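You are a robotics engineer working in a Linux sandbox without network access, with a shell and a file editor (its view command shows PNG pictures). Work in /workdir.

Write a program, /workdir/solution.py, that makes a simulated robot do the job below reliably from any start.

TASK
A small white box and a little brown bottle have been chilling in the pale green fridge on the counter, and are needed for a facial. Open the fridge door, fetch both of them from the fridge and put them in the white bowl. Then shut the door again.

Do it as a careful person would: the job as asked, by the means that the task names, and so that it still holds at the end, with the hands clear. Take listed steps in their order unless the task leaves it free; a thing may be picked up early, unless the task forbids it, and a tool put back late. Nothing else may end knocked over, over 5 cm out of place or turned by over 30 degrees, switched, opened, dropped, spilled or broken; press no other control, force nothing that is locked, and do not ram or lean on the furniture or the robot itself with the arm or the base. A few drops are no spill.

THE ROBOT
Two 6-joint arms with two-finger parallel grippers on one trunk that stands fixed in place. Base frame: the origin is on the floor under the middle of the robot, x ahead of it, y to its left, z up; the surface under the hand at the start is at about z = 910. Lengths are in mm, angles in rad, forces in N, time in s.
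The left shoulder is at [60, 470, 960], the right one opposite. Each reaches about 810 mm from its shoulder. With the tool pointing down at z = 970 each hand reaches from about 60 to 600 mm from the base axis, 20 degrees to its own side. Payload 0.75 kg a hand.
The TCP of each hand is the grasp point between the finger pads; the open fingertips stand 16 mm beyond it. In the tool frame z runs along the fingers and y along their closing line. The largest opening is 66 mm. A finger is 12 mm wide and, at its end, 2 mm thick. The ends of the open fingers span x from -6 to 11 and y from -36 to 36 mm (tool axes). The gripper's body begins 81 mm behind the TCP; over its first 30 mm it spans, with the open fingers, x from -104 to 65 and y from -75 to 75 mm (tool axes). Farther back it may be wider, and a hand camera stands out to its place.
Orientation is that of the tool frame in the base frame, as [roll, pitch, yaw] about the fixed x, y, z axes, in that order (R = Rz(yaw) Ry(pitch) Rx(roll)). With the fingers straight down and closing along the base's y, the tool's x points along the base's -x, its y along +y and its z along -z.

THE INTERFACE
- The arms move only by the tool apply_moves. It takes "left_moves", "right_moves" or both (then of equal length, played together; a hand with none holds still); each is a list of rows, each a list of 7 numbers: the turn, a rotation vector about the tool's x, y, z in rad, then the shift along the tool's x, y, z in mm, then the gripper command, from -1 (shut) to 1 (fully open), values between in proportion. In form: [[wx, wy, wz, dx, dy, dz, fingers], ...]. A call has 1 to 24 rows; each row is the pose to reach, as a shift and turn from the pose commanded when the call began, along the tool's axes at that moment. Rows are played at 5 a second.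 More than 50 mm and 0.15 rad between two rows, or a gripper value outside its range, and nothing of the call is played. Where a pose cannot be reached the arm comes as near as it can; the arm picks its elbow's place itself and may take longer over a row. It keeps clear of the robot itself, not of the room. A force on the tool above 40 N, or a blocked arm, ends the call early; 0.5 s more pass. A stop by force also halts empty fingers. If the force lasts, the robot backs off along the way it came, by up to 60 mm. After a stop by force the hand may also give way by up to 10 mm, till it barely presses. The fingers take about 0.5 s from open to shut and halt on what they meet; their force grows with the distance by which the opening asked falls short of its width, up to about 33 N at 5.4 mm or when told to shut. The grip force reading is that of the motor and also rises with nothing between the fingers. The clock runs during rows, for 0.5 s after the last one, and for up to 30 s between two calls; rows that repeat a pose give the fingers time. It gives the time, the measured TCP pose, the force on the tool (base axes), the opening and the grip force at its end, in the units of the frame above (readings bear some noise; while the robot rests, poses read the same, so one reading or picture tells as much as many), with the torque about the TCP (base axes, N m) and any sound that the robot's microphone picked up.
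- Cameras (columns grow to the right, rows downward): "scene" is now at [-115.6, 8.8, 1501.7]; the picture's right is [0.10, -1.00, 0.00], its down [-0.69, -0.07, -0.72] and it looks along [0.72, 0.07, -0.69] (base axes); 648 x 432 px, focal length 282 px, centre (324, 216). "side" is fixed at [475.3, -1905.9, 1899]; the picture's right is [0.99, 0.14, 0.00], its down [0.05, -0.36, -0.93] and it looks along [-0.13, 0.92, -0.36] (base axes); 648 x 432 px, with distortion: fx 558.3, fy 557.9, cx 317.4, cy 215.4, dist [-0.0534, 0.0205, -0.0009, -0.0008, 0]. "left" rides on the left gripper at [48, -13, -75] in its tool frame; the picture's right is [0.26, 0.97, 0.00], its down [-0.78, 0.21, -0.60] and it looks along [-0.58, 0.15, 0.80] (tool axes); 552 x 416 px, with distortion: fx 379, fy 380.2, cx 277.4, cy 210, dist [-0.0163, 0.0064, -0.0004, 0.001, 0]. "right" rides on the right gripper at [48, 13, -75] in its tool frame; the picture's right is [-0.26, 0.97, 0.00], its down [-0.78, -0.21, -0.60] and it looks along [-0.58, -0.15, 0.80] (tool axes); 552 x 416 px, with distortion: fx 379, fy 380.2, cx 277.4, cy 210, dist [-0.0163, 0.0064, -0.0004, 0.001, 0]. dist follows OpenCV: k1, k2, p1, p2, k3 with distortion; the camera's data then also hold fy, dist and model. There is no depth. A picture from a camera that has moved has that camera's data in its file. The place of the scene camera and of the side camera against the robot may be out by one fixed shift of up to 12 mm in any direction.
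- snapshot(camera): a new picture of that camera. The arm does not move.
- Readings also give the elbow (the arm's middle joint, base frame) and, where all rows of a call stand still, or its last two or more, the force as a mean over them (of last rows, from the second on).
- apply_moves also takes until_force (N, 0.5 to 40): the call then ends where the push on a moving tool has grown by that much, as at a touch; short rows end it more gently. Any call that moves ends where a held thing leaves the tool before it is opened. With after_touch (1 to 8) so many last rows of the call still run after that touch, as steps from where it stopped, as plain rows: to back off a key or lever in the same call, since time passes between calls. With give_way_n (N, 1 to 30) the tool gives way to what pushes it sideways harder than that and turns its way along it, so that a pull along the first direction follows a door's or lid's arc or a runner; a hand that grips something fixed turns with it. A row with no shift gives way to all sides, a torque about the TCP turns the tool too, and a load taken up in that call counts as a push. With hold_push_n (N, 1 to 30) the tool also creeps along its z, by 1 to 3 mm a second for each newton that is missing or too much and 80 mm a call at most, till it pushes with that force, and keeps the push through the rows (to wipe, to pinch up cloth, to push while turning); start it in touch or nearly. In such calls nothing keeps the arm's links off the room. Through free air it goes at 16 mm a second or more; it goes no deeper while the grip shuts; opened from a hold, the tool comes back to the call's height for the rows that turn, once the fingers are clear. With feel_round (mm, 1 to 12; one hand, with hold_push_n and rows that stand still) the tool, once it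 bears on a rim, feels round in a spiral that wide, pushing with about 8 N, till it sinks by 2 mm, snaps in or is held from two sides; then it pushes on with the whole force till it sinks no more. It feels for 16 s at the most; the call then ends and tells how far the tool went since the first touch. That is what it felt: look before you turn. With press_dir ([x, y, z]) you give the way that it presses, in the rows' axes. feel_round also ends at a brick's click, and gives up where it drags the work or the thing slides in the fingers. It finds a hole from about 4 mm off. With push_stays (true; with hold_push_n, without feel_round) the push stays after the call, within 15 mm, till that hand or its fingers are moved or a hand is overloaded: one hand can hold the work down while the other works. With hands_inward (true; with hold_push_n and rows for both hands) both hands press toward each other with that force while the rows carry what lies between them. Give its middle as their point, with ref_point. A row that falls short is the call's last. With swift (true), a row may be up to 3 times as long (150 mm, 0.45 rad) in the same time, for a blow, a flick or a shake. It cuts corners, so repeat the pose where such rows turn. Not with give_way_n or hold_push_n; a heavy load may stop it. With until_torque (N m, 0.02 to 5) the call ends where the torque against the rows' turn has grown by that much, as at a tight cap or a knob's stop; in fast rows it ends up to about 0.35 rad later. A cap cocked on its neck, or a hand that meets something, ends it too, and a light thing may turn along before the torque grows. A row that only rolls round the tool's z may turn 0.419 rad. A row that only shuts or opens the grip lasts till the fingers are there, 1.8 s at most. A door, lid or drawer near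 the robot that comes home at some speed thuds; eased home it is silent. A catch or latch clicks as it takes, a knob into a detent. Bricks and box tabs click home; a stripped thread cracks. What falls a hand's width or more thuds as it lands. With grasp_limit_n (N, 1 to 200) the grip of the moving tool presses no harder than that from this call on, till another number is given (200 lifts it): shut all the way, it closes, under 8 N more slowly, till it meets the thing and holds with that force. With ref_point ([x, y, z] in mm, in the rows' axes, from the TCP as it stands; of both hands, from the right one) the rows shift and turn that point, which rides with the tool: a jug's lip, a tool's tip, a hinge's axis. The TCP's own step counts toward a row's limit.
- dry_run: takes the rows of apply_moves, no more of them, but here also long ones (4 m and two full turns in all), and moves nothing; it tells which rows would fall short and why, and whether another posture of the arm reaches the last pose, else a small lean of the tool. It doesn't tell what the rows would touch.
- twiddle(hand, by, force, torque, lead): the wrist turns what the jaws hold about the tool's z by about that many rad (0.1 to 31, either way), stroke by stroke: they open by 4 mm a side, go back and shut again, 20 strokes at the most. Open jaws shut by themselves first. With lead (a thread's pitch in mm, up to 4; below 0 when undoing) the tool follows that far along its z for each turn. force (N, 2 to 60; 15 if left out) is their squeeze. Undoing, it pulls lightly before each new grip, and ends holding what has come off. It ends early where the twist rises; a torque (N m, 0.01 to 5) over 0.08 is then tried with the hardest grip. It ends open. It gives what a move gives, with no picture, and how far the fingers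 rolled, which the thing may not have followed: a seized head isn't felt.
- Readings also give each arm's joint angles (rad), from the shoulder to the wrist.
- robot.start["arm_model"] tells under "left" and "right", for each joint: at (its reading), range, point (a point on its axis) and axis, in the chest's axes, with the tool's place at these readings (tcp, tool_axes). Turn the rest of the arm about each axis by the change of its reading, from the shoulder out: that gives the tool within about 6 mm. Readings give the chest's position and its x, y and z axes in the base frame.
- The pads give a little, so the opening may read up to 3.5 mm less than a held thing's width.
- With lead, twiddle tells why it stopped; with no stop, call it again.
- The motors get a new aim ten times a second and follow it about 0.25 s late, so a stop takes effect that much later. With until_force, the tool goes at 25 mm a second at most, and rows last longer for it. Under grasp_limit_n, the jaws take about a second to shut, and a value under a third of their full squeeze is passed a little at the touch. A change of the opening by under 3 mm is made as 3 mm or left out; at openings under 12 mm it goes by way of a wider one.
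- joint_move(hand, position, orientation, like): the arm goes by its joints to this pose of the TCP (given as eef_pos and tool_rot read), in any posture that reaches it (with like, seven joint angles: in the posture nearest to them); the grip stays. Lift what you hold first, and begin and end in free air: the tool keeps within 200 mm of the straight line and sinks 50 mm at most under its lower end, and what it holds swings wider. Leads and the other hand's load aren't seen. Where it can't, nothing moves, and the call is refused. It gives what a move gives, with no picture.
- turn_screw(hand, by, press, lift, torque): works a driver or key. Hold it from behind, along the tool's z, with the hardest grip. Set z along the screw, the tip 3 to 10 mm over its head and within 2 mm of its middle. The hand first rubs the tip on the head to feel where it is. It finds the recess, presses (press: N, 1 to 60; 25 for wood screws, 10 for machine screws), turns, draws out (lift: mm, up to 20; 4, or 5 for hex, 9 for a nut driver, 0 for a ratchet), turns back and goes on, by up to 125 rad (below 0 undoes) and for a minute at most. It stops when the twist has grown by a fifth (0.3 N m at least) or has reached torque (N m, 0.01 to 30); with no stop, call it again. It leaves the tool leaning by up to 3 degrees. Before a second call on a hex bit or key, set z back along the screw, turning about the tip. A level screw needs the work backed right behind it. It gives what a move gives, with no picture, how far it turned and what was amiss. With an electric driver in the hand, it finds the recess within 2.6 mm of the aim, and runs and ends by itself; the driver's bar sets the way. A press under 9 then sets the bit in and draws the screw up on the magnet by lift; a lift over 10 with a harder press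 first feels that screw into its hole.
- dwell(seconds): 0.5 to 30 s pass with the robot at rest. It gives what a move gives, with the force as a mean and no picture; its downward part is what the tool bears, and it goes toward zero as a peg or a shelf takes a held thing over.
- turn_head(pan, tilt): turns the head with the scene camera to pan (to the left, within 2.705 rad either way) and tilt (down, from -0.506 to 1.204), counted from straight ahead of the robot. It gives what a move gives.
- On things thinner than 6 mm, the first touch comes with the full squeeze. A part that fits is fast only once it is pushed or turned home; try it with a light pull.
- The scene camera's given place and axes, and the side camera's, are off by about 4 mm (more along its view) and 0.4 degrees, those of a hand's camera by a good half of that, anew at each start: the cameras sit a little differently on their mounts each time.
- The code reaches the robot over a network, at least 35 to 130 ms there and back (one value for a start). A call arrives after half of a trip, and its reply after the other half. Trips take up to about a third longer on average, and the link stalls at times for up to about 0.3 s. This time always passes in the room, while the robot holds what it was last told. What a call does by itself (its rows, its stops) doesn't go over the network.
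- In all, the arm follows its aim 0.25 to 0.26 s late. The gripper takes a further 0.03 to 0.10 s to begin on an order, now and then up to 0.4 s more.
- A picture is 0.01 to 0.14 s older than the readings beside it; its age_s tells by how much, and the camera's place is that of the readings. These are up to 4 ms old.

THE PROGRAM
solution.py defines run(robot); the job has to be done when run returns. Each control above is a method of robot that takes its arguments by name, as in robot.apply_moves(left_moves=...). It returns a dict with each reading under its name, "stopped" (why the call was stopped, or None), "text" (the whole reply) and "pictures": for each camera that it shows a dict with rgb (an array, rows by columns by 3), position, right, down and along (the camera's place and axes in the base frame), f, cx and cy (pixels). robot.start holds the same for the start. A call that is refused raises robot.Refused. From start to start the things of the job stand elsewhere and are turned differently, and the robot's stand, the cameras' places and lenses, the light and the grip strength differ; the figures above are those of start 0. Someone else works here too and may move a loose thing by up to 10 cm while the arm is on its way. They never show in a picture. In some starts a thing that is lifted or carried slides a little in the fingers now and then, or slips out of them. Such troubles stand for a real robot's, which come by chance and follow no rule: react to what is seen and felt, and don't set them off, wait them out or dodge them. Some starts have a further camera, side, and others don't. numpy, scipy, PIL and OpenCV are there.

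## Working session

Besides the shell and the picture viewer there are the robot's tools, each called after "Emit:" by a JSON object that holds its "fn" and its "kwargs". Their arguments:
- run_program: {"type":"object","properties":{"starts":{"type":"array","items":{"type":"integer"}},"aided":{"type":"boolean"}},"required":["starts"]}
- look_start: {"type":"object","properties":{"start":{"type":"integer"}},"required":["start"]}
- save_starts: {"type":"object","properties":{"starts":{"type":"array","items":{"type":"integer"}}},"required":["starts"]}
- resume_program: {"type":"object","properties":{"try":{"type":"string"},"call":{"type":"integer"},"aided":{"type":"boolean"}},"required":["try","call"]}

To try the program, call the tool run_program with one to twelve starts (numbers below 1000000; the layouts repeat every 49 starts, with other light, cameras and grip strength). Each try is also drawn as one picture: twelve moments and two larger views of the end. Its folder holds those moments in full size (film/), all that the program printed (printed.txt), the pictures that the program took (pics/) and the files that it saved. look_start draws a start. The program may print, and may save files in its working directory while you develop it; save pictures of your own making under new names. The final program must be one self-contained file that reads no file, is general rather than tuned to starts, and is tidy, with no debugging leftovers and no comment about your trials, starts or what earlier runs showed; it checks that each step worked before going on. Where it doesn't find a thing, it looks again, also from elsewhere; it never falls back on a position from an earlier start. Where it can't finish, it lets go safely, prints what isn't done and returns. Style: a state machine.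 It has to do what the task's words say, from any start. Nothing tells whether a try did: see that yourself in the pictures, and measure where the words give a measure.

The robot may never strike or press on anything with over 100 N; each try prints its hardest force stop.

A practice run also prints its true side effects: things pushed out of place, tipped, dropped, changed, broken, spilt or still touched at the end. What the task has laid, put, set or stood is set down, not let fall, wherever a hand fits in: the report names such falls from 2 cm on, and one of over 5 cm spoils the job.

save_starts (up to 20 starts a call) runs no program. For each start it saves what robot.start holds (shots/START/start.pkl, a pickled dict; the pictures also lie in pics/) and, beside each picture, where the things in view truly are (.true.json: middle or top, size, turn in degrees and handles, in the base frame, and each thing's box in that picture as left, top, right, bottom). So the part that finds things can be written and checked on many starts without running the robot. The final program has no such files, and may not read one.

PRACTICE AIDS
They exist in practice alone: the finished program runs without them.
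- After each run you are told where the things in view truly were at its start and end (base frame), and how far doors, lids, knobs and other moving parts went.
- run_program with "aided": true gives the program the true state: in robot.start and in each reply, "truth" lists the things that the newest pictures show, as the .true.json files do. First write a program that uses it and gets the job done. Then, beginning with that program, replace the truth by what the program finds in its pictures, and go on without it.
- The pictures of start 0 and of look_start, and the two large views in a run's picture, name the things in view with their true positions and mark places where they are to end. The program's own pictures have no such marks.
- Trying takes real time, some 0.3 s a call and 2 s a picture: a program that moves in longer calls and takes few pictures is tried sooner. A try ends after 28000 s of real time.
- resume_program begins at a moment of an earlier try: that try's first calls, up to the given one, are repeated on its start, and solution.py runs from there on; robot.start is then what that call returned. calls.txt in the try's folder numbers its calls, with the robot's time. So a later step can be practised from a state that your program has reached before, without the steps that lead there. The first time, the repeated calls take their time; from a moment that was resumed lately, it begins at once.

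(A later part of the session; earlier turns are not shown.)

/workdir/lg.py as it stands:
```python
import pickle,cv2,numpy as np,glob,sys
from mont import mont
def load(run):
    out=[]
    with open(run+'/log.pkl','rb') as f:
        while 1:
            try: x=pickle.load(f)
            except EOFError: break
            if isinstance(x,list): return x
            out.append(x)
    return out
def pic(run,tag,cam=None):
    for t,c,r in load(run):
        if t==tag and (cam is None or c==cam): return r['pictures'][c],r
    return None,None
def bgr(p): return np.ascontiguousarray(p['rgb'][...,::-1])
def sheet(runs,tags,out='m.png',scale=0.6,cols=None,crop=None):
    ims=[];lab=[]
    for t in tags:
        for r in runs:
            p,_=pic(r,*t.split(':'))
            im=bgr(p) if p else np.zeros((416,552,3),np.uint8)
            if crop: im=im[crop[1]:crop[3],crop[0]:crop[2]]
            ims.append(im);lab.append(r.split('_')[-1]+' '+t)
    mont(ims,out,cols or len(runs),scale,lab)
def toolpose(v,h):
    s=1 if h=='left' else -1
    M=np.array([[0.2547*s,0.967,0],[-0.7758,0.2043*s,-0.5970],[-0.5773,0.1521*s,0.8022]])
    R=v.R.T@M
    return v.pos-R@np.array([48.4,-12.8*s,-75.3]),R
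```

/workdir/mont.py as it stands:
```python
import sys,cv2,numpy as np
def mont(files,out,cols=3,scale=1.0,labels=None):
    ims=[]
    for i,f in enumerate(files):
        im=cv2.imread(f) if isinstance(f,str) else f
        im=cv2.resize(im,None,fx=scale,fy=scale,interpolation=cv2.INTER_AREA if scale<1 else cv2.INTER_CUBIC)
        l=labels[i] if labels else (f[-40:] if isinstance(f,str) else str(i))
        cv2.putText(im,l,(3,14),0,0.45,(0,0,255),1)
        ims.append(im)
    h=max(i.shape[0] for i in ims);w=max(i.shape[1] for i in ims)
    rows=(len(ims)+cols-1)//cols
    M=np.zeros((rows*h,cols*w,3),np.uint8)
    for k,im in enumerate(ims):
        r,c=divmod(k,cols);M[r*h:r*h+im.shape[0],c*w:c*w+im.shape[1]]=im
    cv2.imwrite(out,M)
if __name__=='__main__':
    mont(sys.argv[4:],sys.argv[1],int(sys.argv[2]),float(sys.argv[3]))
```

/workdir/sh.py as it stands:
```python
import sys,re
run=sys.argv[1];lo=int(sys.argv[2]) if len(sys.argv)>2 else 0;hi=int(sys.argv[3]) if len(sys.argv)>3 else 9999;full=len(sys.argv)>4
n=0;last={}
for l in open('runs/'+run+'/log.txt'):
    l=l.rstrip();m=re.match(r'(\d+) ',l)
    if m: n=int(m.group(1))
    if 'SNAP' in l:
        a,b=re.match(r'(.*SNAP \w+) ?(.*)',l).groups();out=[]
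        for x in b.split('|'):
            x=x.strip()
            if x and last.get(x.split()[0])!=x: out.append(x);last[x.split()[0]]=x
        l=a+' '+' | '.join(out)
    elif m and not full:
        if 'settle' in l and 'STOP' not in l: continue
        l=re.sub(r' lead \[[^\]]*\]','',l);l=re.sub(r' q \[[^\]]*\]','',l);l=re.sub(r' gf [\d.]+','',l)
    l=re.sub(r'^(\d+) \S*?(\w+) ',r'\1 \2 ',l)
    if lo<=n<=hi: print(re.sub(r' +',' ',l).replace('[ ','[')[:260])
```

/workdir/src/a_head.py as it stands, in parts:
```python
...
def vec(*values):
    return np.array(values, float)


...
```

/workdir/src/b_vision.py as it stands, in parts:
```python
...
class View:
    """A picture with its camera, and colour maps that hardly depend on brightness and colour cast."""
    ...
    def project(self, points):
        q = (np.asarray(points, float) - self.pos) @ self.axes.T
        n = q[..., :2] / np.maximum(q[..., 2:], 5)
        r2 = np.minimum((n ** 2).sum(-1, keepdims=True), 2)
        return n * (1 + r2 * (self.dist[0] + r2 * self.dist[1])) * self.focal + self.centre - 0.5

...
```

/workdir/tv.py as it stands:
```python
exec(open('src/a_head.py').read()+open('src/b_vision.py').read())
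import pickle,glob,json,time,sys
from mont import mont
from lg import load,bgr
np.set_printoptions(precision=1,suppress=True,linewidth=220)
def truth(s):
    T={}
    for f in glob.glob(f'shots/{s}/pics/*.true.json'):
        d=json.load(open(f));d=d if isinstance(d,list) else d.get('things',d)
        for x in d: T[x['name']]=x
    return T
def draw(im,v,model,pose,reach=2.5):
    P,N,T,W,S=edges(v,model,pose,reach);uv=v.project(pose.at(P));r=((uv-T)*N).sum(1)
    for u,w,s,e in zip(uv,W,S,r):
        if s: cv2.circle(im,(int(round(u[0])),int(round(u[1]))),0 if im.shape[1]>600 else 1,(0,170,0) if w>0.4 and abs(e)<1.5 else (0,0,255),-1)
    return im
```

View /workdir/m.png

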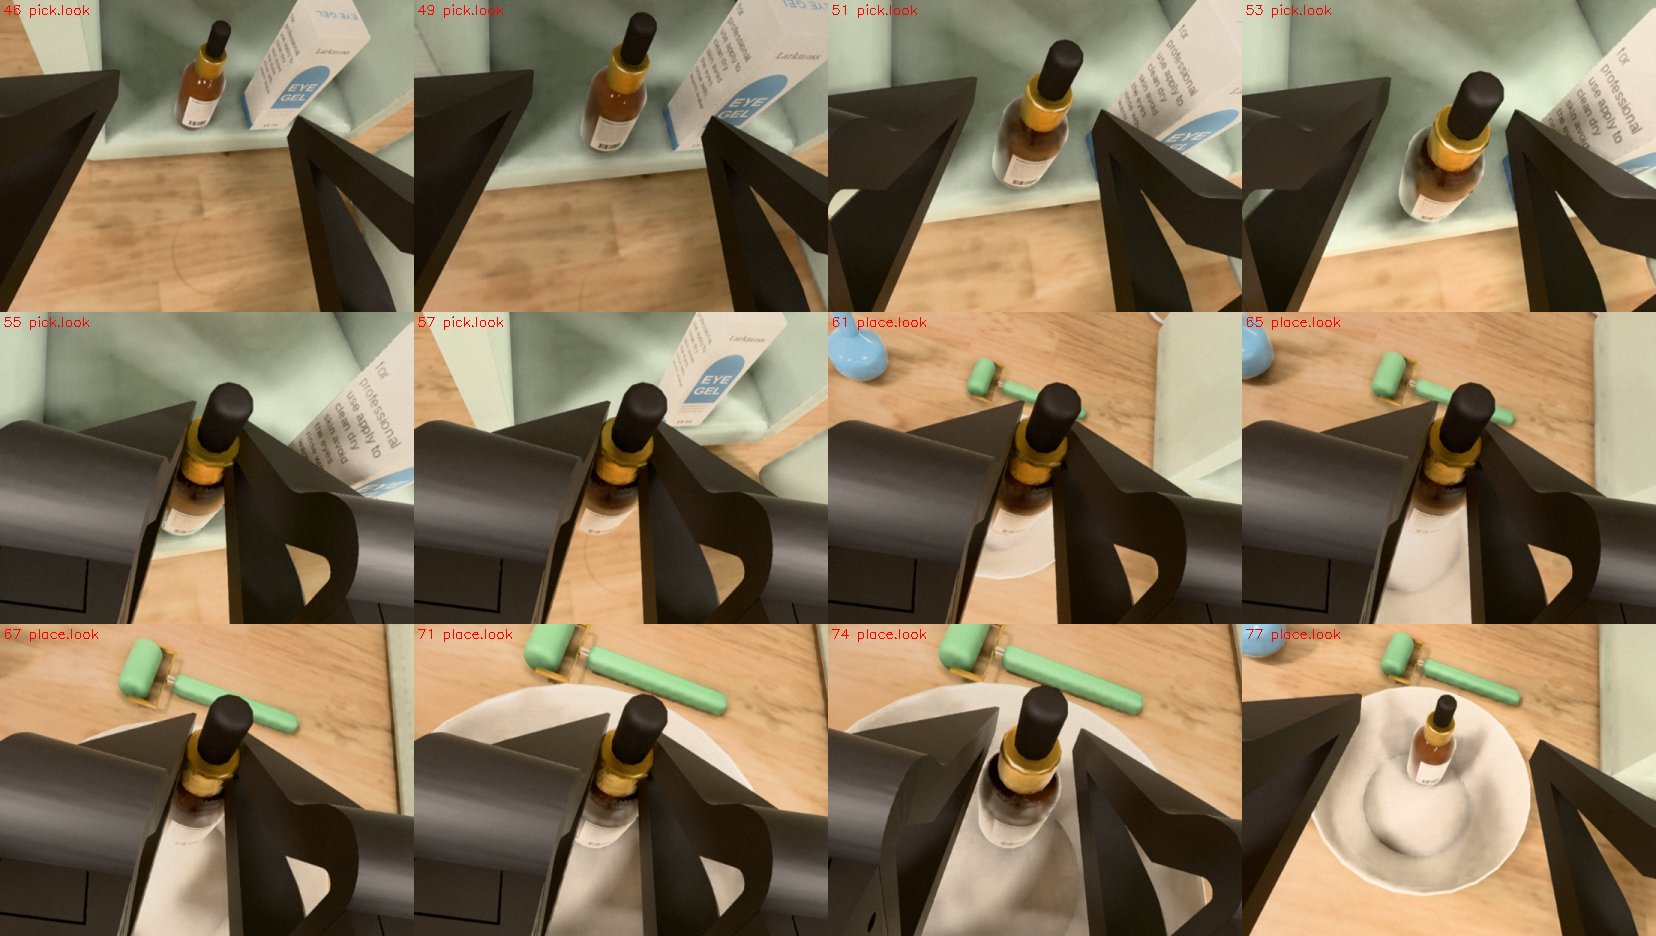

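View /workdir/m2.png

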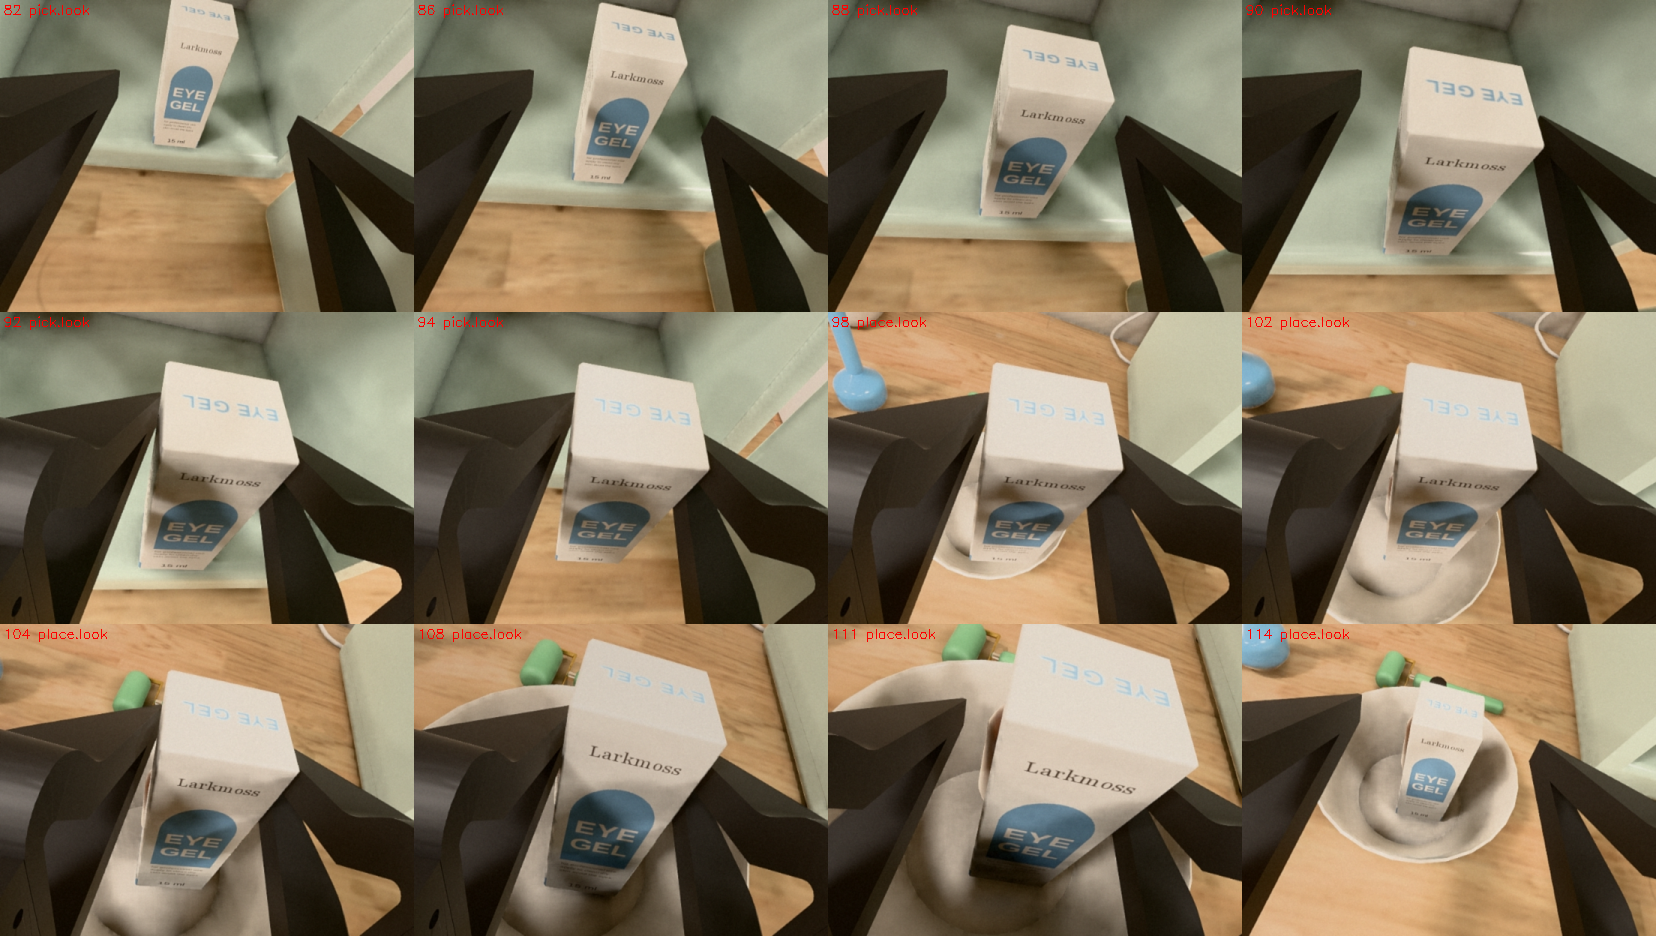

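```bash
cd /workdir && python3 - <<'E'
from tv import *
ims=[];lab=[]
for s in (0,15,8,46):
    L=load(f'runs/014_start{s}')
    S=[(t,r) for t,c,r in L if c=='scene']
    print(s,[(r['n'],t.split('.')[-2],r['TR']['door']['now']) for t,r in S])
    sel=[S[i] for i in (0,1,3,5,-6,-3,-1)]
    for t,r in sel:
        v=View(r['pictures']['scene']);D=r['TR']['door']
        c=v.project(vec(*S[0][1]['TR']['door']['pivot'][:2],910)+vec(0,150,120)).astype(int)
        ims.append(bgr(r['pictures']['scene'])[c[1]-105:c[1]+85,c[0]-90:c[0]+100]);lab.append(f"{s} {r['n']} {D['now']}")
mont(ims,'m.png',7,1.45,lab)
print(r['TR'])
E
python3 -c "
import pickle
d=pickle.load(open('/workdir/shots/0/start.pkl','rb'));print([ (j['range']) for j in d['arm_model']['left']['joints']] if 'joints' in d['arm_model']['left'] else d['arm_model']['left'])"
```

```text
0 [(4, 'survey', 0.0), (27, 'unlatch', 2.5), (29, 'unlatch', 3.4), (31, 'unlatch', 4.0), (37, 'pick', 79.2), (39, 'pick', 79.2), (59, 'place', 79.5), (75, 'place', 79.5), (82, 'pick', 79.5), (103, 'place', 79.5), (120, 'place', 79.5), (128, 'shut_door', 79.5), (133, 'shut_door', 32.9), (136, 'shut_door', -0.0), (138, 'shut_door', -0.0), (141, 'shut_door', 0.0), (143, 'shut_door', 0.0)]
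15 [(4, 'survey', 0.0), (23, 'unlatch', 2.5), (25, 'unlatch', 3.7), (27, 'unlatch', 4.8), (33, 'pick', 94.6), (35, 'pick', 94.6), (51, 'place', 94.6), (64, 'place', 94.6), (71, 'pick', 94.6), (85, 'place', 94.6), (98, 'place', 94.6), (106, 'shut_door', 94.6), (111, 'shut_door', 45.9), (114, 'shut_door', 9.5), (116, 'shut_door', 7.4), (119, 'shut_door', 7.6), (121, 'shut_door', 7.6)]
8 [(4, 'survey', 0.0), (20, 'unlatch', 5.4), (25, 'open_door', 25.8), (41, 'pick', 90.7), (43, 'pick', 90.7), (58, 'place', 90.7), (72, 'place', 90.7), (79, 'pick', 90.7), (95, 'place', 90.7), (109, 'place', 90.7), (117, 'shut_door', 90.7), (122, 'shut_door', 43.2), (124, 'shut_door', 19.8), (126, 'shut_door', 11.2), (129, 'shut_door', 7.6), (131, 'shut_door', 7.6)]
46 [(4, 'survey', 0.0), (24, 'unlatch', 0.1), (26, 'unlatch', 0.1), (28, 'unlatch', 0.1), (34, 'pick', 67.2), (36, 'pick', 67.3), (50, 'place', 56.9), (64, 'place', 56.9), (71, 'pick', 56.9), (89, 'place', 56.9), (104, 'place', 56.9), (112, 'shut_door', 56.9), (117, 'shut_door', 24.0), (120, 'shut_door', 6.1), (122, 'shut_door', 0.0), (125, 'shut_door', 0.0), (127, 'shut_door', 0.0)]
{'door': {'name': 'skincare fridge door', 'centre': [446.0, -151.0, 1070.0], 'handles': [[372.0, -61.0, 1065.0]], 'moves': 'turns', 'axis': [0.0, 0.0, 1.0], 'pivot': [476.0, -281.0, 910.0], 'now': 0.0, 'shut_open': [0.0, 115.0]}, 'bowl': {'name': 'manicure soak bowl', 'centre': [415.0, 253.0, 938.0], 'size': [140.0, 133.0, 56.0], 'yaw': -176.0, 'tilt': 0, 'foot_top_z': [910.0, 966.0]}, 'fridge': {'name': 'skincare fridge', 'centre': [596.0, -99.0, 1065.0], 'size': [270.0, 280.0, 310.0], 'yaw': -73.0, 'tilt': 0, 'foot_top_z': [910.0, 1220.0]}, 'bottle': {'name': 'lavender oil bottle', 'centre': [470.0, -92.0, 1005.0], 'size': [30.0, 29.0, 93.0], 'yaw':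 111.0, 'tilt': 0, 'foot_top_z': [958.0, 1051.0]}, 'box': {'name': 'eye gel box', 'centre': [511.0, -156.0, 1010.0], 'size': [36.0, 32.0, 105.0], 'yaw': 105.0, 'tilt': 0, 'foot_top_z': [958.0, 1063.0]}}
{'at': [-0.00227, -0.33545, 0.0, 1.58511, 0.0014, 1.89962, -0.00419], 'range': [[-3.05433, 3.05433], [-1.81514, 1.22173], [0.0, 0.0], [0.03491, 3.10669], [-3.05433, 3.05433], [-1.8326, 2.19911], [-3.05433, 3.05433]], 'point': [[60.0, 470.0, -48.0], [60.0, 470.0, 0.0], [60.0, 470.0, 0.0], [17.5, 469.9, 302.9], [207.3, 470.3, 366.0], [302.1, 470.5, 397.6], [301.3, 470.4, 292.8]], 'axis': [[0.0, 0.0, -1.0], [-0.0022, 1.0, 0.0], [0.0, 0.0, 0.0], [-0.0022, 1.0, 0.0], [-0.9489, -0.0021, -0.3156], [-0.0018, 1.0, -0.0013], [0.0078, 0.0013, 1.0]], 'slides': [False, False, False, False, False, False, False], 'tcp': [300.7, 470.3, 197.8], 'tool_axes': [[-1.0, 0.0016, 0.007], [0.0016, 1.0, -0.0014], [-0.007, -0.0013, -1.0]]}
```

View /workdir/m.png

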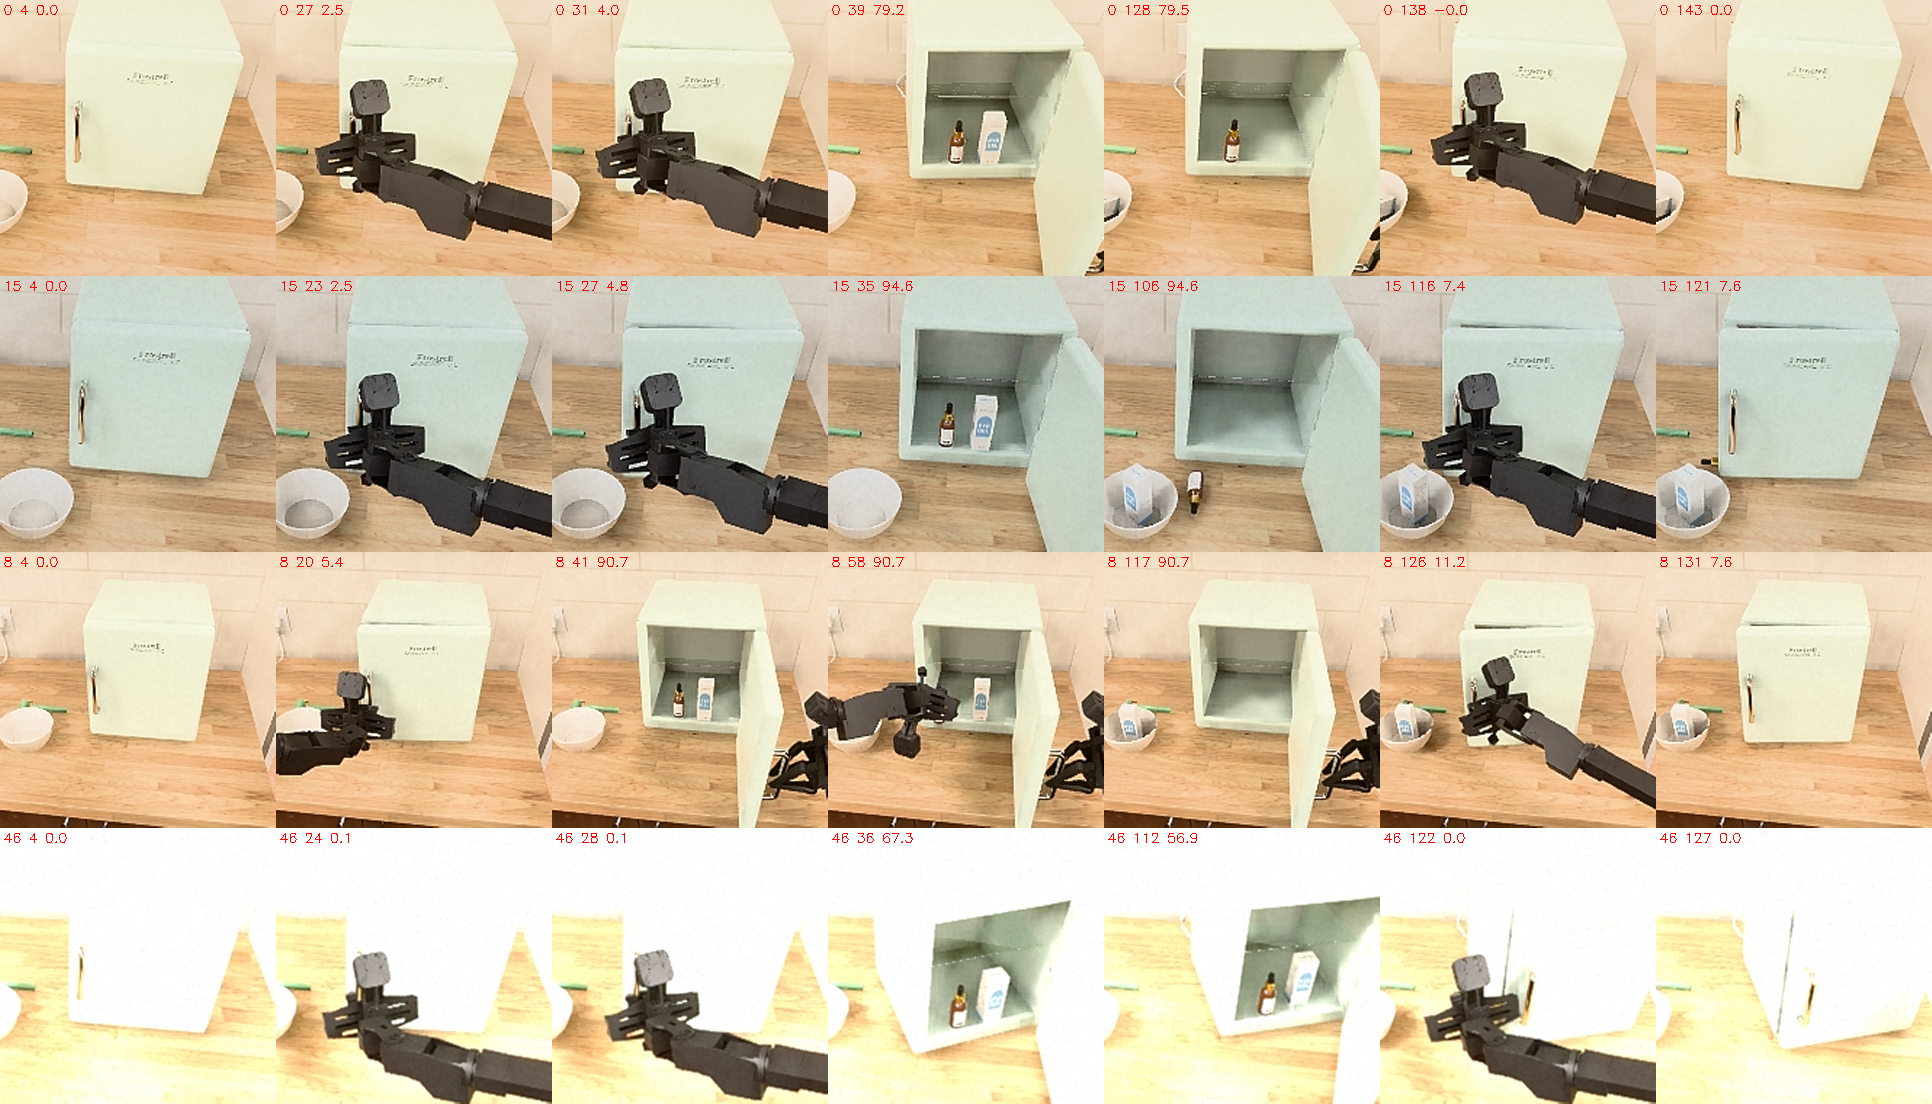

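```bash
cd /workdir && python3 sh.py 014_start15 40 140 | cut -c1-200 | grep -v "^[0-9]* look SNAP left$" | head -70
```

```text
40 pick l t40 at [499.6 10.6 1052.5] err [-1.1 2.3 0.2] F [-12.6 17.8 -4.1] w 65.9
42 look SNAP left 
item [-2.4 10.5 2.4] [3.2 5.1 0. ] q0.71 s0.56
43 pick l t43 at [523.8 2.3 1038.5] err [-0.7 -0.1 -1. ] F [-15.3 20.4 -3.9] w 45.9
44 look SNAP left 
item [-1. 10.5 4.3] [2.9 3.3 0.1] q0.62 s0.52
45 pick l t44 at [544.6 -2.4 1027. ] err [-0. 0.5 -2.1] F [-16.4 21.7 -3.8] w 45.9
46 look SNAP left 
47 grip l t47 at [546.1 -3.6 1028.6] err [1.5 -0.7 -0.5] F [-2. 1.2 3. ] w 13.5
48 look SNAP left bottle [547, -5, 1005] 92.0 2
49 pick l t50 at [466.9 16. 1062.2] err [18.8 -7. -26.9] F [3.2 -7.1 4.5] w 0.0 STOP stopped in row 10 (left hand): the held thing left the tool; the commanded pose is now the measured one
50 look SNAP left bottle [437, 34, 924] 91.0 90
51 overview SNAP scene 
52 place l t53 at [338. 152.1 1114.3] err [3.6 -1.1 11.2] F [6. -14. 5.7] w 0.0
54 look SNAP left 
bowl [43.4 -25.6 -10.2] [-0.2 -0. 0. ] q0.14 s0.11
55 place l t55 at [368.9 141.2 1074.5] err [-2.5 3.1 11.4] F [-2. 0.1 4.7] w 0.0
58 look SNAP left 
bowl [-6.9 23. -0.1] [-0. -0.1 0. ] q0.01 s0.01
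59 place l t59 at [397.7 125.7 1019.2] err [-1.5 -1.1 1.1] F [-2.1 -0.8 4.5] w 0.0
60 look SNAP left 
bowl [1.3 35.5 10.1] [0.2 0.1 -0. ] q0.05 s0.04
61 place l t60 at [400. 123.8 989.5] err [0.8 -3. 3.4] F [-0.2 -3.7 6.2] w 0.0
63 look SNAP left 
64 overview SNAP scene 
65 grip l t63 at [399.4 125.9 986.1] err [0.2 -0.9 -0. ] F [-0.2 -0.3 -1. ] w 18.1
66 look SNAP left 
67 place l t65 at [364.2 141.3 1022.6] err [1.1 -0.2 -11. ] F [9.1 -12.6 -1.9] w 18.1
68 place l t66 at [342.2 152.8 1060.1] err [-0.8 3.1 -16. ] F [1.5 1.6 -10.1] w 65.9
69 look SNAP left 
70 place l t67 at [315.7 162.8 1130.7] err [0.4 1.8 -15.4] F [1.8 0.4 -8.7] w 65.9
71 overview SNAP scene 
plan box [-25. 17.5] 20.718156704110463 15.673339794912863 574.0565223060539
72 pick l t70 at [457.9 -24.6 1071. ] err [-2.3 3. -7.2] F [-9.9 16.2 -1.4] w 65.9
74 look SNAP left 
item [2.5 9.1 2.8] [0.1 -1.3 0.9] q0.87 s0.66
75 pick l t72 at [496.1 -44.1 1063.5] err [-0.8 -0.1 0.2] F [-13. 19.3 -2.3] w 65.9
76 look SNAP left 
item [2.8 9.1 2.9] [0.3 -1. 1.1] q0.85 s0.63
77 pick l t73 at [523.2 -56.1 1054.8] err [-0.4 0.2 0.3] F [-13.1 20.2 -1.9] w 65.9
78 look SNAP left 
item [2.9 9.2 3.3] [0.5 -0.7 1.2] q0.76 s0.55
79 pick l t75 at [544.7 -68.6 1047.1] err [-0.9 -2. -0.2] F [-15.4 23.9 -2.2] w 65.9
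80 look SNAP left 
81 grip l t77 at [545.9 -68.1 1047.8] err [0.3 -1.5 0.5] F [-14.8 23.5 0. ] w 43.7
82 look SNAP left box [548, -71, 1011] 91.0
83 pick l t80 at [501.1 -48. 1046.1] err [46.1 -23.6 -61.2] F [0. 0.7 0.1] w 37.0 STOP stopped in row 7 (left hand): the held thing left the tool; the commanded pose is now the measured one
84 look SNAP left box [523, -62, 1014] 48.0 2
85 overview SNAP scene 
86 place l t83 at [300.5 164.8 1118.4] err [2.6 -3.4 -2.9] F [6. -12.6 1.5] w 37.0
88 look SNAP left box [322, 153, 1091] 51.0 1
bowl [-0.3 18.7 13.4] [3.4 -3.1 -0. ] q0.67 s0.45
89 place l t86 at [327.7 163.1 1100.7] err [-2.1 3. 9.5] F [-0.9 -2.6 7.3] w 37.0
92 look SNAP left box [353, 145, 1063] 51.0 2
bowl [1. 16.5 16. ] [1.8 -3.6 -0. ] q0.52 s0.34
93 place l t89 at [358. 147. 1049.9] err [-0.4 -1. 1.1] F [-0.9 -0.2 5. ] w 37.0
94 look SNAP left box [381, 131, 1019] 51.0 2
bowl [1.7 20.6 6.6] [-0.1 -0. 0. ] q0.09 s0.11
95 place l t90 at [359.3 145.2 1019. ] err [0.9 -2.8 2.2] F [0.8 -2.6 6.8] w 37.0
97 look SNAP left box [382, 131, 985] 51.0 2
98 overview SNAP scene 
99 grip l t94 at [358.6 147.2 1015.7] err [0.2 -0.8 -1.1] F [0.6 0.5 1.1] w 54.8
100 look SNAP left box [381, 129, 966] 51.0
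101 place l t95 at [321.7 162.7 1046.8] err [3.1 -1.6 -8.6] F [6.6 -11.8 -2.8] w 54.8
102 place l t96 at [295.9 174.7 1079.1] err [-0.7 1.3 -13.8] F [2.7 0.6 -9.9] w 65.9
103 look SNAP left 
104 place l t98 at [267.2 184.5 1148.6] err [-1.6 -0.3 -14.3] F [2.3 0.6 -9.7] w 65.9
105 shut_door l t99 at [248.3 402.9 1210.1] err [-1.7 2.9 -9.9] F [-0.2 -1.6 -8. ] w 65.9
106 overview SNAP scene 
107 grip r t101 at [263. -232.5 1049.4] err [-2.2 2.7 -2.7] F [-2.5 0.3 0.8] w 8.4
```

```bash
cd /workdir && python3 - <<'E'
from tv import *
ims=[];lab=[]
L=load('runs/014_start15')
for t,c,r in L:
    if r['n'] in (42,48,50,74,82,84): ims.append(bgr(r['pictures'][c]));lab.append(f"{r['n']} {t}")
mont(ims,'m.png',3,1.1,lab)
E
python3 sh.py 014_start15 45 49 full | cut -c1-250; python3 sh.py 014_start8 52 57 full | cut -c1-250;  python3 sh.py 014_start8 89 94 full | cut -c1-250; grep -n "" runs/014_start15/calls.txt | sed -n 47,50p | cut -c1-900
```

```text
45 pick l t44 at [544.6 -2.4 1027. ] err [-0. 0.5 -2.1] lead [2.1 -0.1 11.3] F [-16.4 21.7 -3.8] w 45.9 gf 0.1 q [0.93, 0.69, 0.0, 0.96, -0.86, 0.79, -2.08]
46 look SNAP left 
47 grip l t47 at [546.1 -3.6 1028.6] err [1.5 -0.7 -0.5] lead [2.1 -0.1 11.3] F [-2. 1.2 3. ] w 13.5 gf 14.2 q [0.93, 0.69, 0.0, 0.95, -0.86, 0.79, -2.07]
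48 look SNAP left bottle [547, -5, 1005] 92.0 2
49 pick l t50 at [466.9 16. 1062.2] err [18.8 -7. -26.9] lead [2.1 -0.1 11.3] F [3.2 -7.1 4.5] w 0.0 gf 25.0 q [1.04, 0.44, 0.0, 1.26, -0.94, 0.86, -1.95] STOP stopped in row 10 (left hand): the held thing left the tool; the commanded pose is now the
52 pick l t58 at [614.3 114.6 1012.6] err [0.4 0.8 -0.8] lead [3.1 -0.9 9.6] F [-15.7 11.7 -1.8] w 45.9 gf 0.0 q [0.68, 0.55, 0.0, 1.26, -0.83, 0.5, -2.17]
53 look SNAP left 
54 grip l t60 at [615.3 114.2 1012.2] err [1.4 0.4 -1.2] lead [3.1 -0.9 9.6] F [-4.4 3.7 1.4] w 12.1 gf 15.5 q [0.68, 0.55, 0.0, 1.25, -0.83, 0.5, -2.15]
55 look SNAP left bottle [601, 97, 1005] 91.0
56 pick l t63 at [525.4 137.1 1059.5] err [8.1 -2.5 -13.9] lead [3.1 -0.9 9.6] F [12.7 -11.8 -0.2] w 12.1 gf 15.6 q [0.77, 0.24, 0.0, 1.58, -0.91, 0.57, -2.05]
57 look SNAP left bottle [511, 121, 1053] 91.0 1
89 pick l t92 at [614.1 50.6 1032.7] err [-1.2 -0.3 0.1] lead [0.1 0.1 13. ] F [-17.6 17.5 -1.1] w 66.0 gf 0.0 q [0.83, 0.76, 0.0, 0.92, -1.15, 0.78, -1.82]
90 look SNAP left 
91 grip l t95 at [615.5 49.7 1033.4] err [0.2 -1.2 0.8] lead [0.1 0.1 13. ] F [-15.7 18.6 0.2] w 36.3 gf 5.9 q [0.83, 0.76, 0.0, 0.92, -1.15, 0.77, -1.82]
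92 look SNAP left box [600, 30, 1011] 89.0
93 pick l t98 at [521.1 54.2 1077.1] err [5.4 -5.4 -15.5] lead [0.1 0.1 13. ] F [13.4 -17.7 0.3] w 36.0 gf 5.6 q [0.97, 0.48, 0.0, 1.25, -1.21, 0.89, -1.71]
94 look SNAP left box [507, 36, 1055] 88.0 2
47:47 46.9 s apply_moves
48:48 47.0 s snapshot
49:49 50.2 s apply_moves
50:50 50.3 s snapshot
```

View /workdir/m.png

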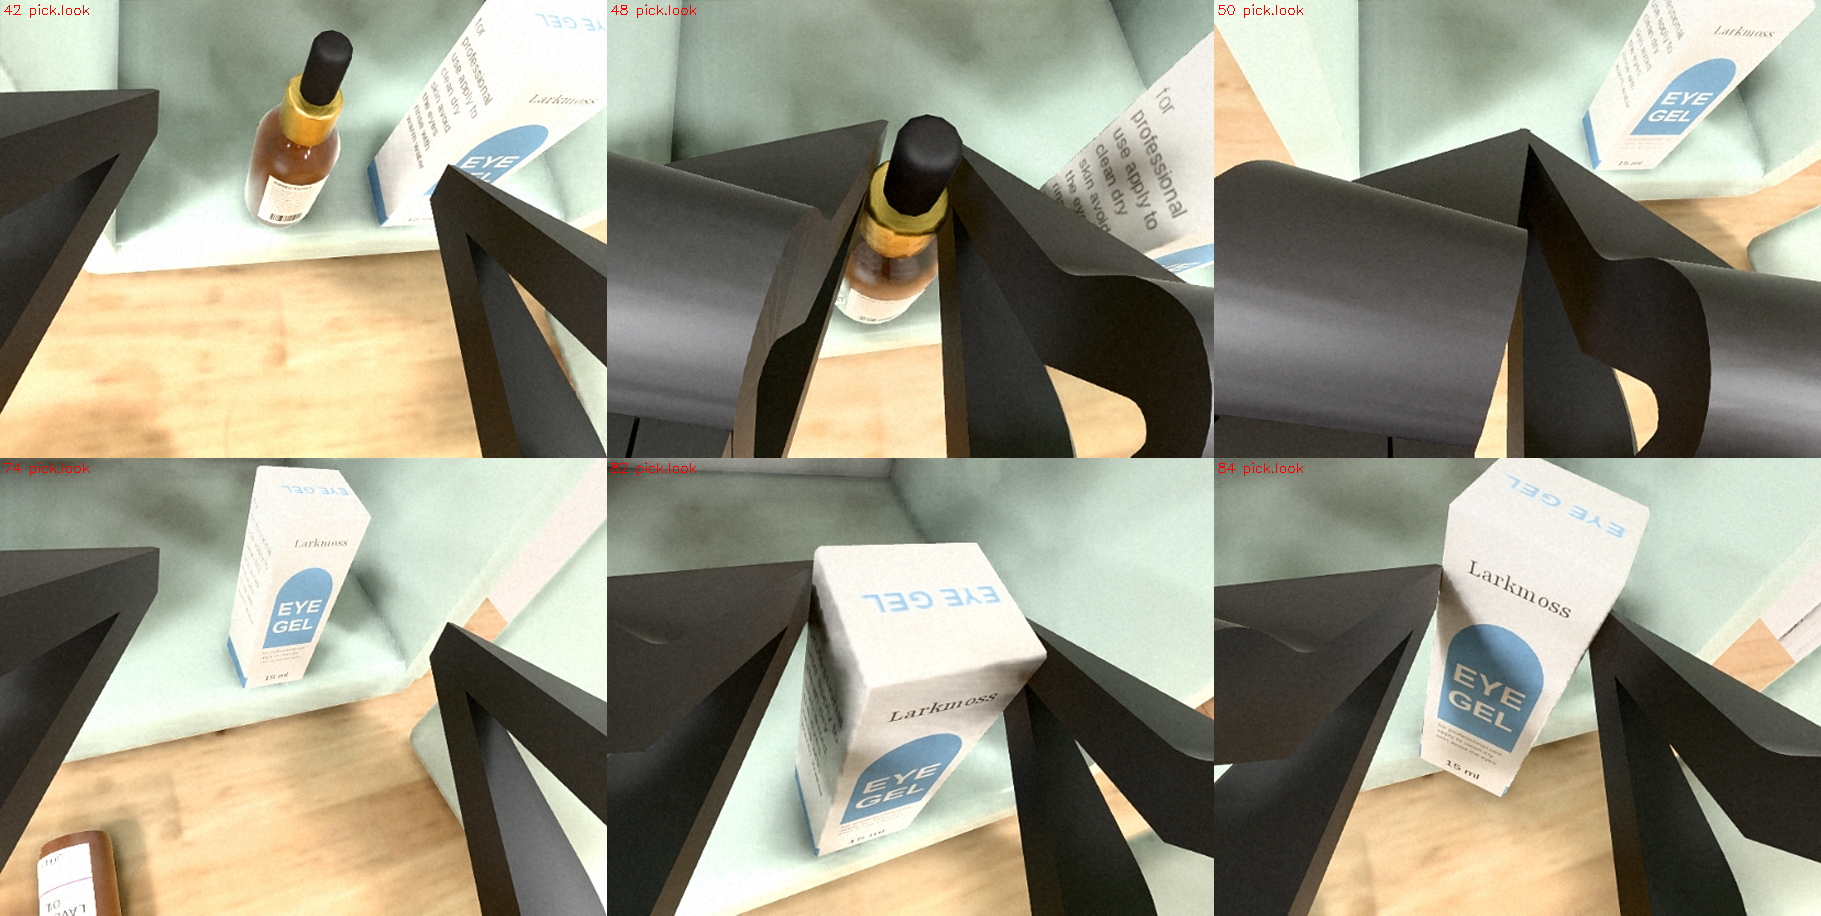

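```bash
cd /workdir && echo S0; python3 sh.py 014_start0 129 141 | cut -c1-190; echo S15; python3 sh.py 014_start15 108 119| cut -c1-190; echo S8; python3 sh.py 014_start8 13 22| cut -c1-190; python3 sh.py 014_start8 121 129| cut -c1-190; echo S15;  python3 sh.py 014_start15 16 32| cut -c1-190
```

```text
S0
129 grip r t122 at [235.7 -222.3 1058.7] err [5. -8.1 -10.6] F [-2.2 0.3 0.8] w 11.6
130 swing r t124 at [248.4 -130.1 1058. ] err [13.2 -17.5 -11.3] F [5.1 -14.7 -1.2] w 11.7
131 swing r t126 at [306. -44.2 1060. ] err [16.9 -19.7 -9.3] F [4.8 -20.6 0.2] w 11.7
132 swing r t127 at [310. -39.6 1059.4] err [2.5 -9.5 -9.9] F [-4.6 -13. 0.9] w 11.6
133 overview SNAP scene door [403, -100, 1070] 32.9 | fridge [633, -68, 1065] -85.0 | bottle [506, -32, 1005] 100.0
134 swing r t129 at [398.5 15.9 1062.5] err [8.7 -14.4 -6.8] F [-3.5 -22.1 2.7] w 11.7
135 swing r t131 at [439.7 35.3 1061.4] err [-5.7 -4. -7.9] F [-15.9 -25. 2.5] w 9.2 heard: click
136 overview SNAP scene door [476, -74, 1070] -0.0 | fridge [633, -66, 1065] -87.0 | bottle [507, -27, 1005] 99.0
137 swing r t134 at [455.9 56.9 1060.2] err [-23.2 13.6 -9.1] F [-22.4 -19.1 4.5] w 8.3
138 overview SNAP scene door [481, -58, 1070] -0.0 | fridge [638, -62, 1065] -91.0 | bottle [515, -13, 1005] 95.0
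139 grip r t135 at [454.2 61. 1050.4] err [-24.9 17.7 -18.9] F [-15.5 -4.1 2.8] w 39.3
140 leave_handle r t136 at [420.3 22.8 1054.9] err [3. 2. -38.4] F [10. 18.9 -0.3] w 40.1
141 overview SNAP scene door [482, -56, 1070] 0.0 | fridge [639, -62, 1065] -92.0 | bottle [516, -12, 1005] 94.0
S15
108 swing r t102 at [266.2 -137.1 1044.9] err [1.3 -3. -7.2] F [-4.5 -11. -0.6] w 8.4
109 swing r t104 at [315.8 -50.1 1045.7] err [7.3 -7.6 -6.4] F [-1.2 -18.4 0.2] w 8.1
110 swing r t106 at [320.9 -43.1 1046. ] err [1.8 -2.3 -6.1] F [-4.7 -14.8 0.4] w 8.1
111 overview SNAP scene door [412, -87, 1070] 45.9 | fridge [667, -48, 1065] -88.0
112 swing r t108 at [399.2 20.9 1052.6] err [0.4 -1.2 0.5] F [-5. -16.1 0.2] w 8.1
113 swing r t110 at [449.4 41.9 1055.2] err [-1.2 0.9 3.1] F [-9.2 -17.7 0.9] w 8.1
114 overview SNAP scene door [488, -53, 1070] 9.5 | bottle [495, 71, 924] 11.0 90
115 swing r t113 at [467.5 61. 1056. ] err [-16.5 13.1 3.9] F [-24.5 -27.3 2.4] w 7.8
116 overview SNAP scene door [496, -39, 1070] 7.4 | fridge [671, -46, 1065] -92.0 | bottle [514, 85, 924] 5.0 90
117 grip r t114 at [462.1 67.7 1046. ] err [-21.9 19.8 -6.1] F [-23. -22.7 -2.3] w 39.2
118 leave_handle r t115 at [425.5 33.1 1054.4] err [3.3 7.7 -21.6] F [9. 20.4 -0.1] w 40.0
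119 overview SNAP scene door [496, -39, 1070] 7.6
S8
13 take_handle l t15 at [536.7 181.8 1046.2] err [-0.6 -0.4 0.9] F [-10.5 6.6 -0.7] w 31.9
14 look SNAP left 
15 grip l t16 at [536.5 181.1 1045.9] err [-0.8 -1.1 0.6] F [-9.5 6.9 -0.4] w 10.8
16 unlatch l t17 at [535.3 181.5 1045.9] err [4.5 0.6 1.1] F [8.6 1.4 -0.5] w 10.8
 advance 1.2015424986677792 F 8.594504965005566
17 unlatch l t18 at [528. 180.5 1045.2] err [5.6 1. 0.4] F [5.8 -1.7 1.8] w 10.8
 advance 8.497608768914738 F 5.80655035349723
18 unlatch l t19 at [522.2 179.7 1044.7] err [8.2 1.9 -0.1] F [10.7 -4.6 1. ] w 10.8
 advance 14.294462086017475 F 10.71776205483033
19 unlatch l t20 at [512.7 177.6 1044.2] err [6.9 1.8 -0.6] F [6.4 -1.3 1.1] w 10.8
 advance 23.78624511046606 F 6.40499431409643
20 overview SNAP scene door [550, 52, 1070] 5.4
21 swing l t22 at [432. 144.3 1041.7] err [3.3 3.4 -3.1] F [-7.5 17.4 0.1] w 9.0
22 grip l t23 at [430.9 141.9 1043. ] err [2.2 1. -1.8] F [-4.7 9.7 -1.7] w 40.0
121 swing r t125 at [360.2 91.4 1062.3] err [1.9 0.7 11.3] F [-7.3 -16.6 0.3] w 9.0
122 overview SNAP scene door [468, 24, 1070] 43.2
123 swing r t127 at [434.8 156. 1066.1] err [-2.2 1.4 15.1] F [-8.8 -16.3 4.7] w 8.1
124 overview SNAP scene door [517, 47, 1070] 19.8
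125 swing r t130 at [467.9 171. 1067.1] err [0.2 1.6 16.1] F [-8.6 -21. 4.2] w 7.8
126 overview SNAP scene door [537, 51, 1070] 11.2
127 grip r t132 at [468.8 172.4 1054.1] err [1.1 3. 3.1] F [1.4 3.4 4.4] w 39.7
128 leave_handle r t133 at [426.1 126.8 1048.6] err [5.1 6. -21.4] F [7.7 18.6 -3.2] w 39.7
129 overview SNAP scene door [545, 52, 1070] 7.6
S15
16 unlatch r t16 at [486.1 51.2 1053.7] err [17.3 -7.3 1.6] F [6.2 -10.7 -0.1] w 9.2
 advance 0.8966406376964529 T 10.57647409179842
17 unlatch r t17 at [485. 50.4 1053.7] err [23.1 -11.3 1.6] F [7.5 -12.2 0.5] w 9.2
 advance 1.9939510100962572 T 12.437075229851729
18 unlatch r t18 at [482.9 49.1 1053.9] err [27.9 -15.7 1.8] F [12.4 -8.3 0.3] w 9.2
 advance 4.089578607221749 T 14.862421209488923
19 unlatch r t19 at [481.3 48.3 1054.3] err [33.2 -19.6 2.2] F [16.2 -4.7 0.8] w 9.2
 advance 5.686886166782813 T 16.46694585194655
20 unlatch r t20 at [479.4 47.2 1054.4] err [38.2 -23.8 2.3] F [20.8 0.2 2.4] w 9.2
 advance 7.583185748882569 T 18.148950058210804
21 unlatch r t20 at [473.8 47.1 1054.1] err [39.5 -27.1 2. ] F [12.3 -7.6 5.2] w 9.2
 advance 13.182818815169899 T 14.438569888809425
22 unlatch r t21 at [471.6 46.8 1053.3] err [25.7 -16.1 1.2] F [10.4 6.1 7. ] w 8.9
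 advance 15.381800148921515 T 6.193317636384218
23 overview SNAP scene door [504, -51, 1070] 2.5 | fridge [667, -48, 1065] -89.0
24 unlatch r t22 at [467.1 46.1 1052.8] err [17.6 -8.6 0.7] F [10.2 9.9 7.1] w 8.9
 advance 19.879426823937646 T 4.193152037936747
25 overview SNAP scene door [501, -51, 1070] 3.7
26 unlatch r t24 at [462.8 45.6 1052.2] err [9.6 -0.5 0.1] F [8.9 14. 6.2] w 8.9
 advance 24.177725483928036 T 1.0840493630375945
27 overview SNAP scene door [498, -51, 1070] 4.8
28 swing r t25 at [368.9 3.5 1046.6] err [6.4 2.4 -5.5] F [6.8 14.4 3.5] w 8.9
29 swing r t27 at [296.7 -69.8 1041.4] err [-1.7 8. -10.7] F [5.1 16.4 -0.4] w 8.6
30 swing r t29 at [259.2 -164.3 1044.7] err [-8.6 8.7 -7.4] F [-3.1 13.2 -0.6] w 8.4
31 swing r t31 at [263. -231.8 1046.8] err [-2.2 3.4 -5.3] F [1.4 4. -0.3] w 8.4
32 grip r t32 at [265. -233.5 1048.1] err [-0.2 1.7 -4. ] F [3. 1.6 -1.6] w 26.2
```

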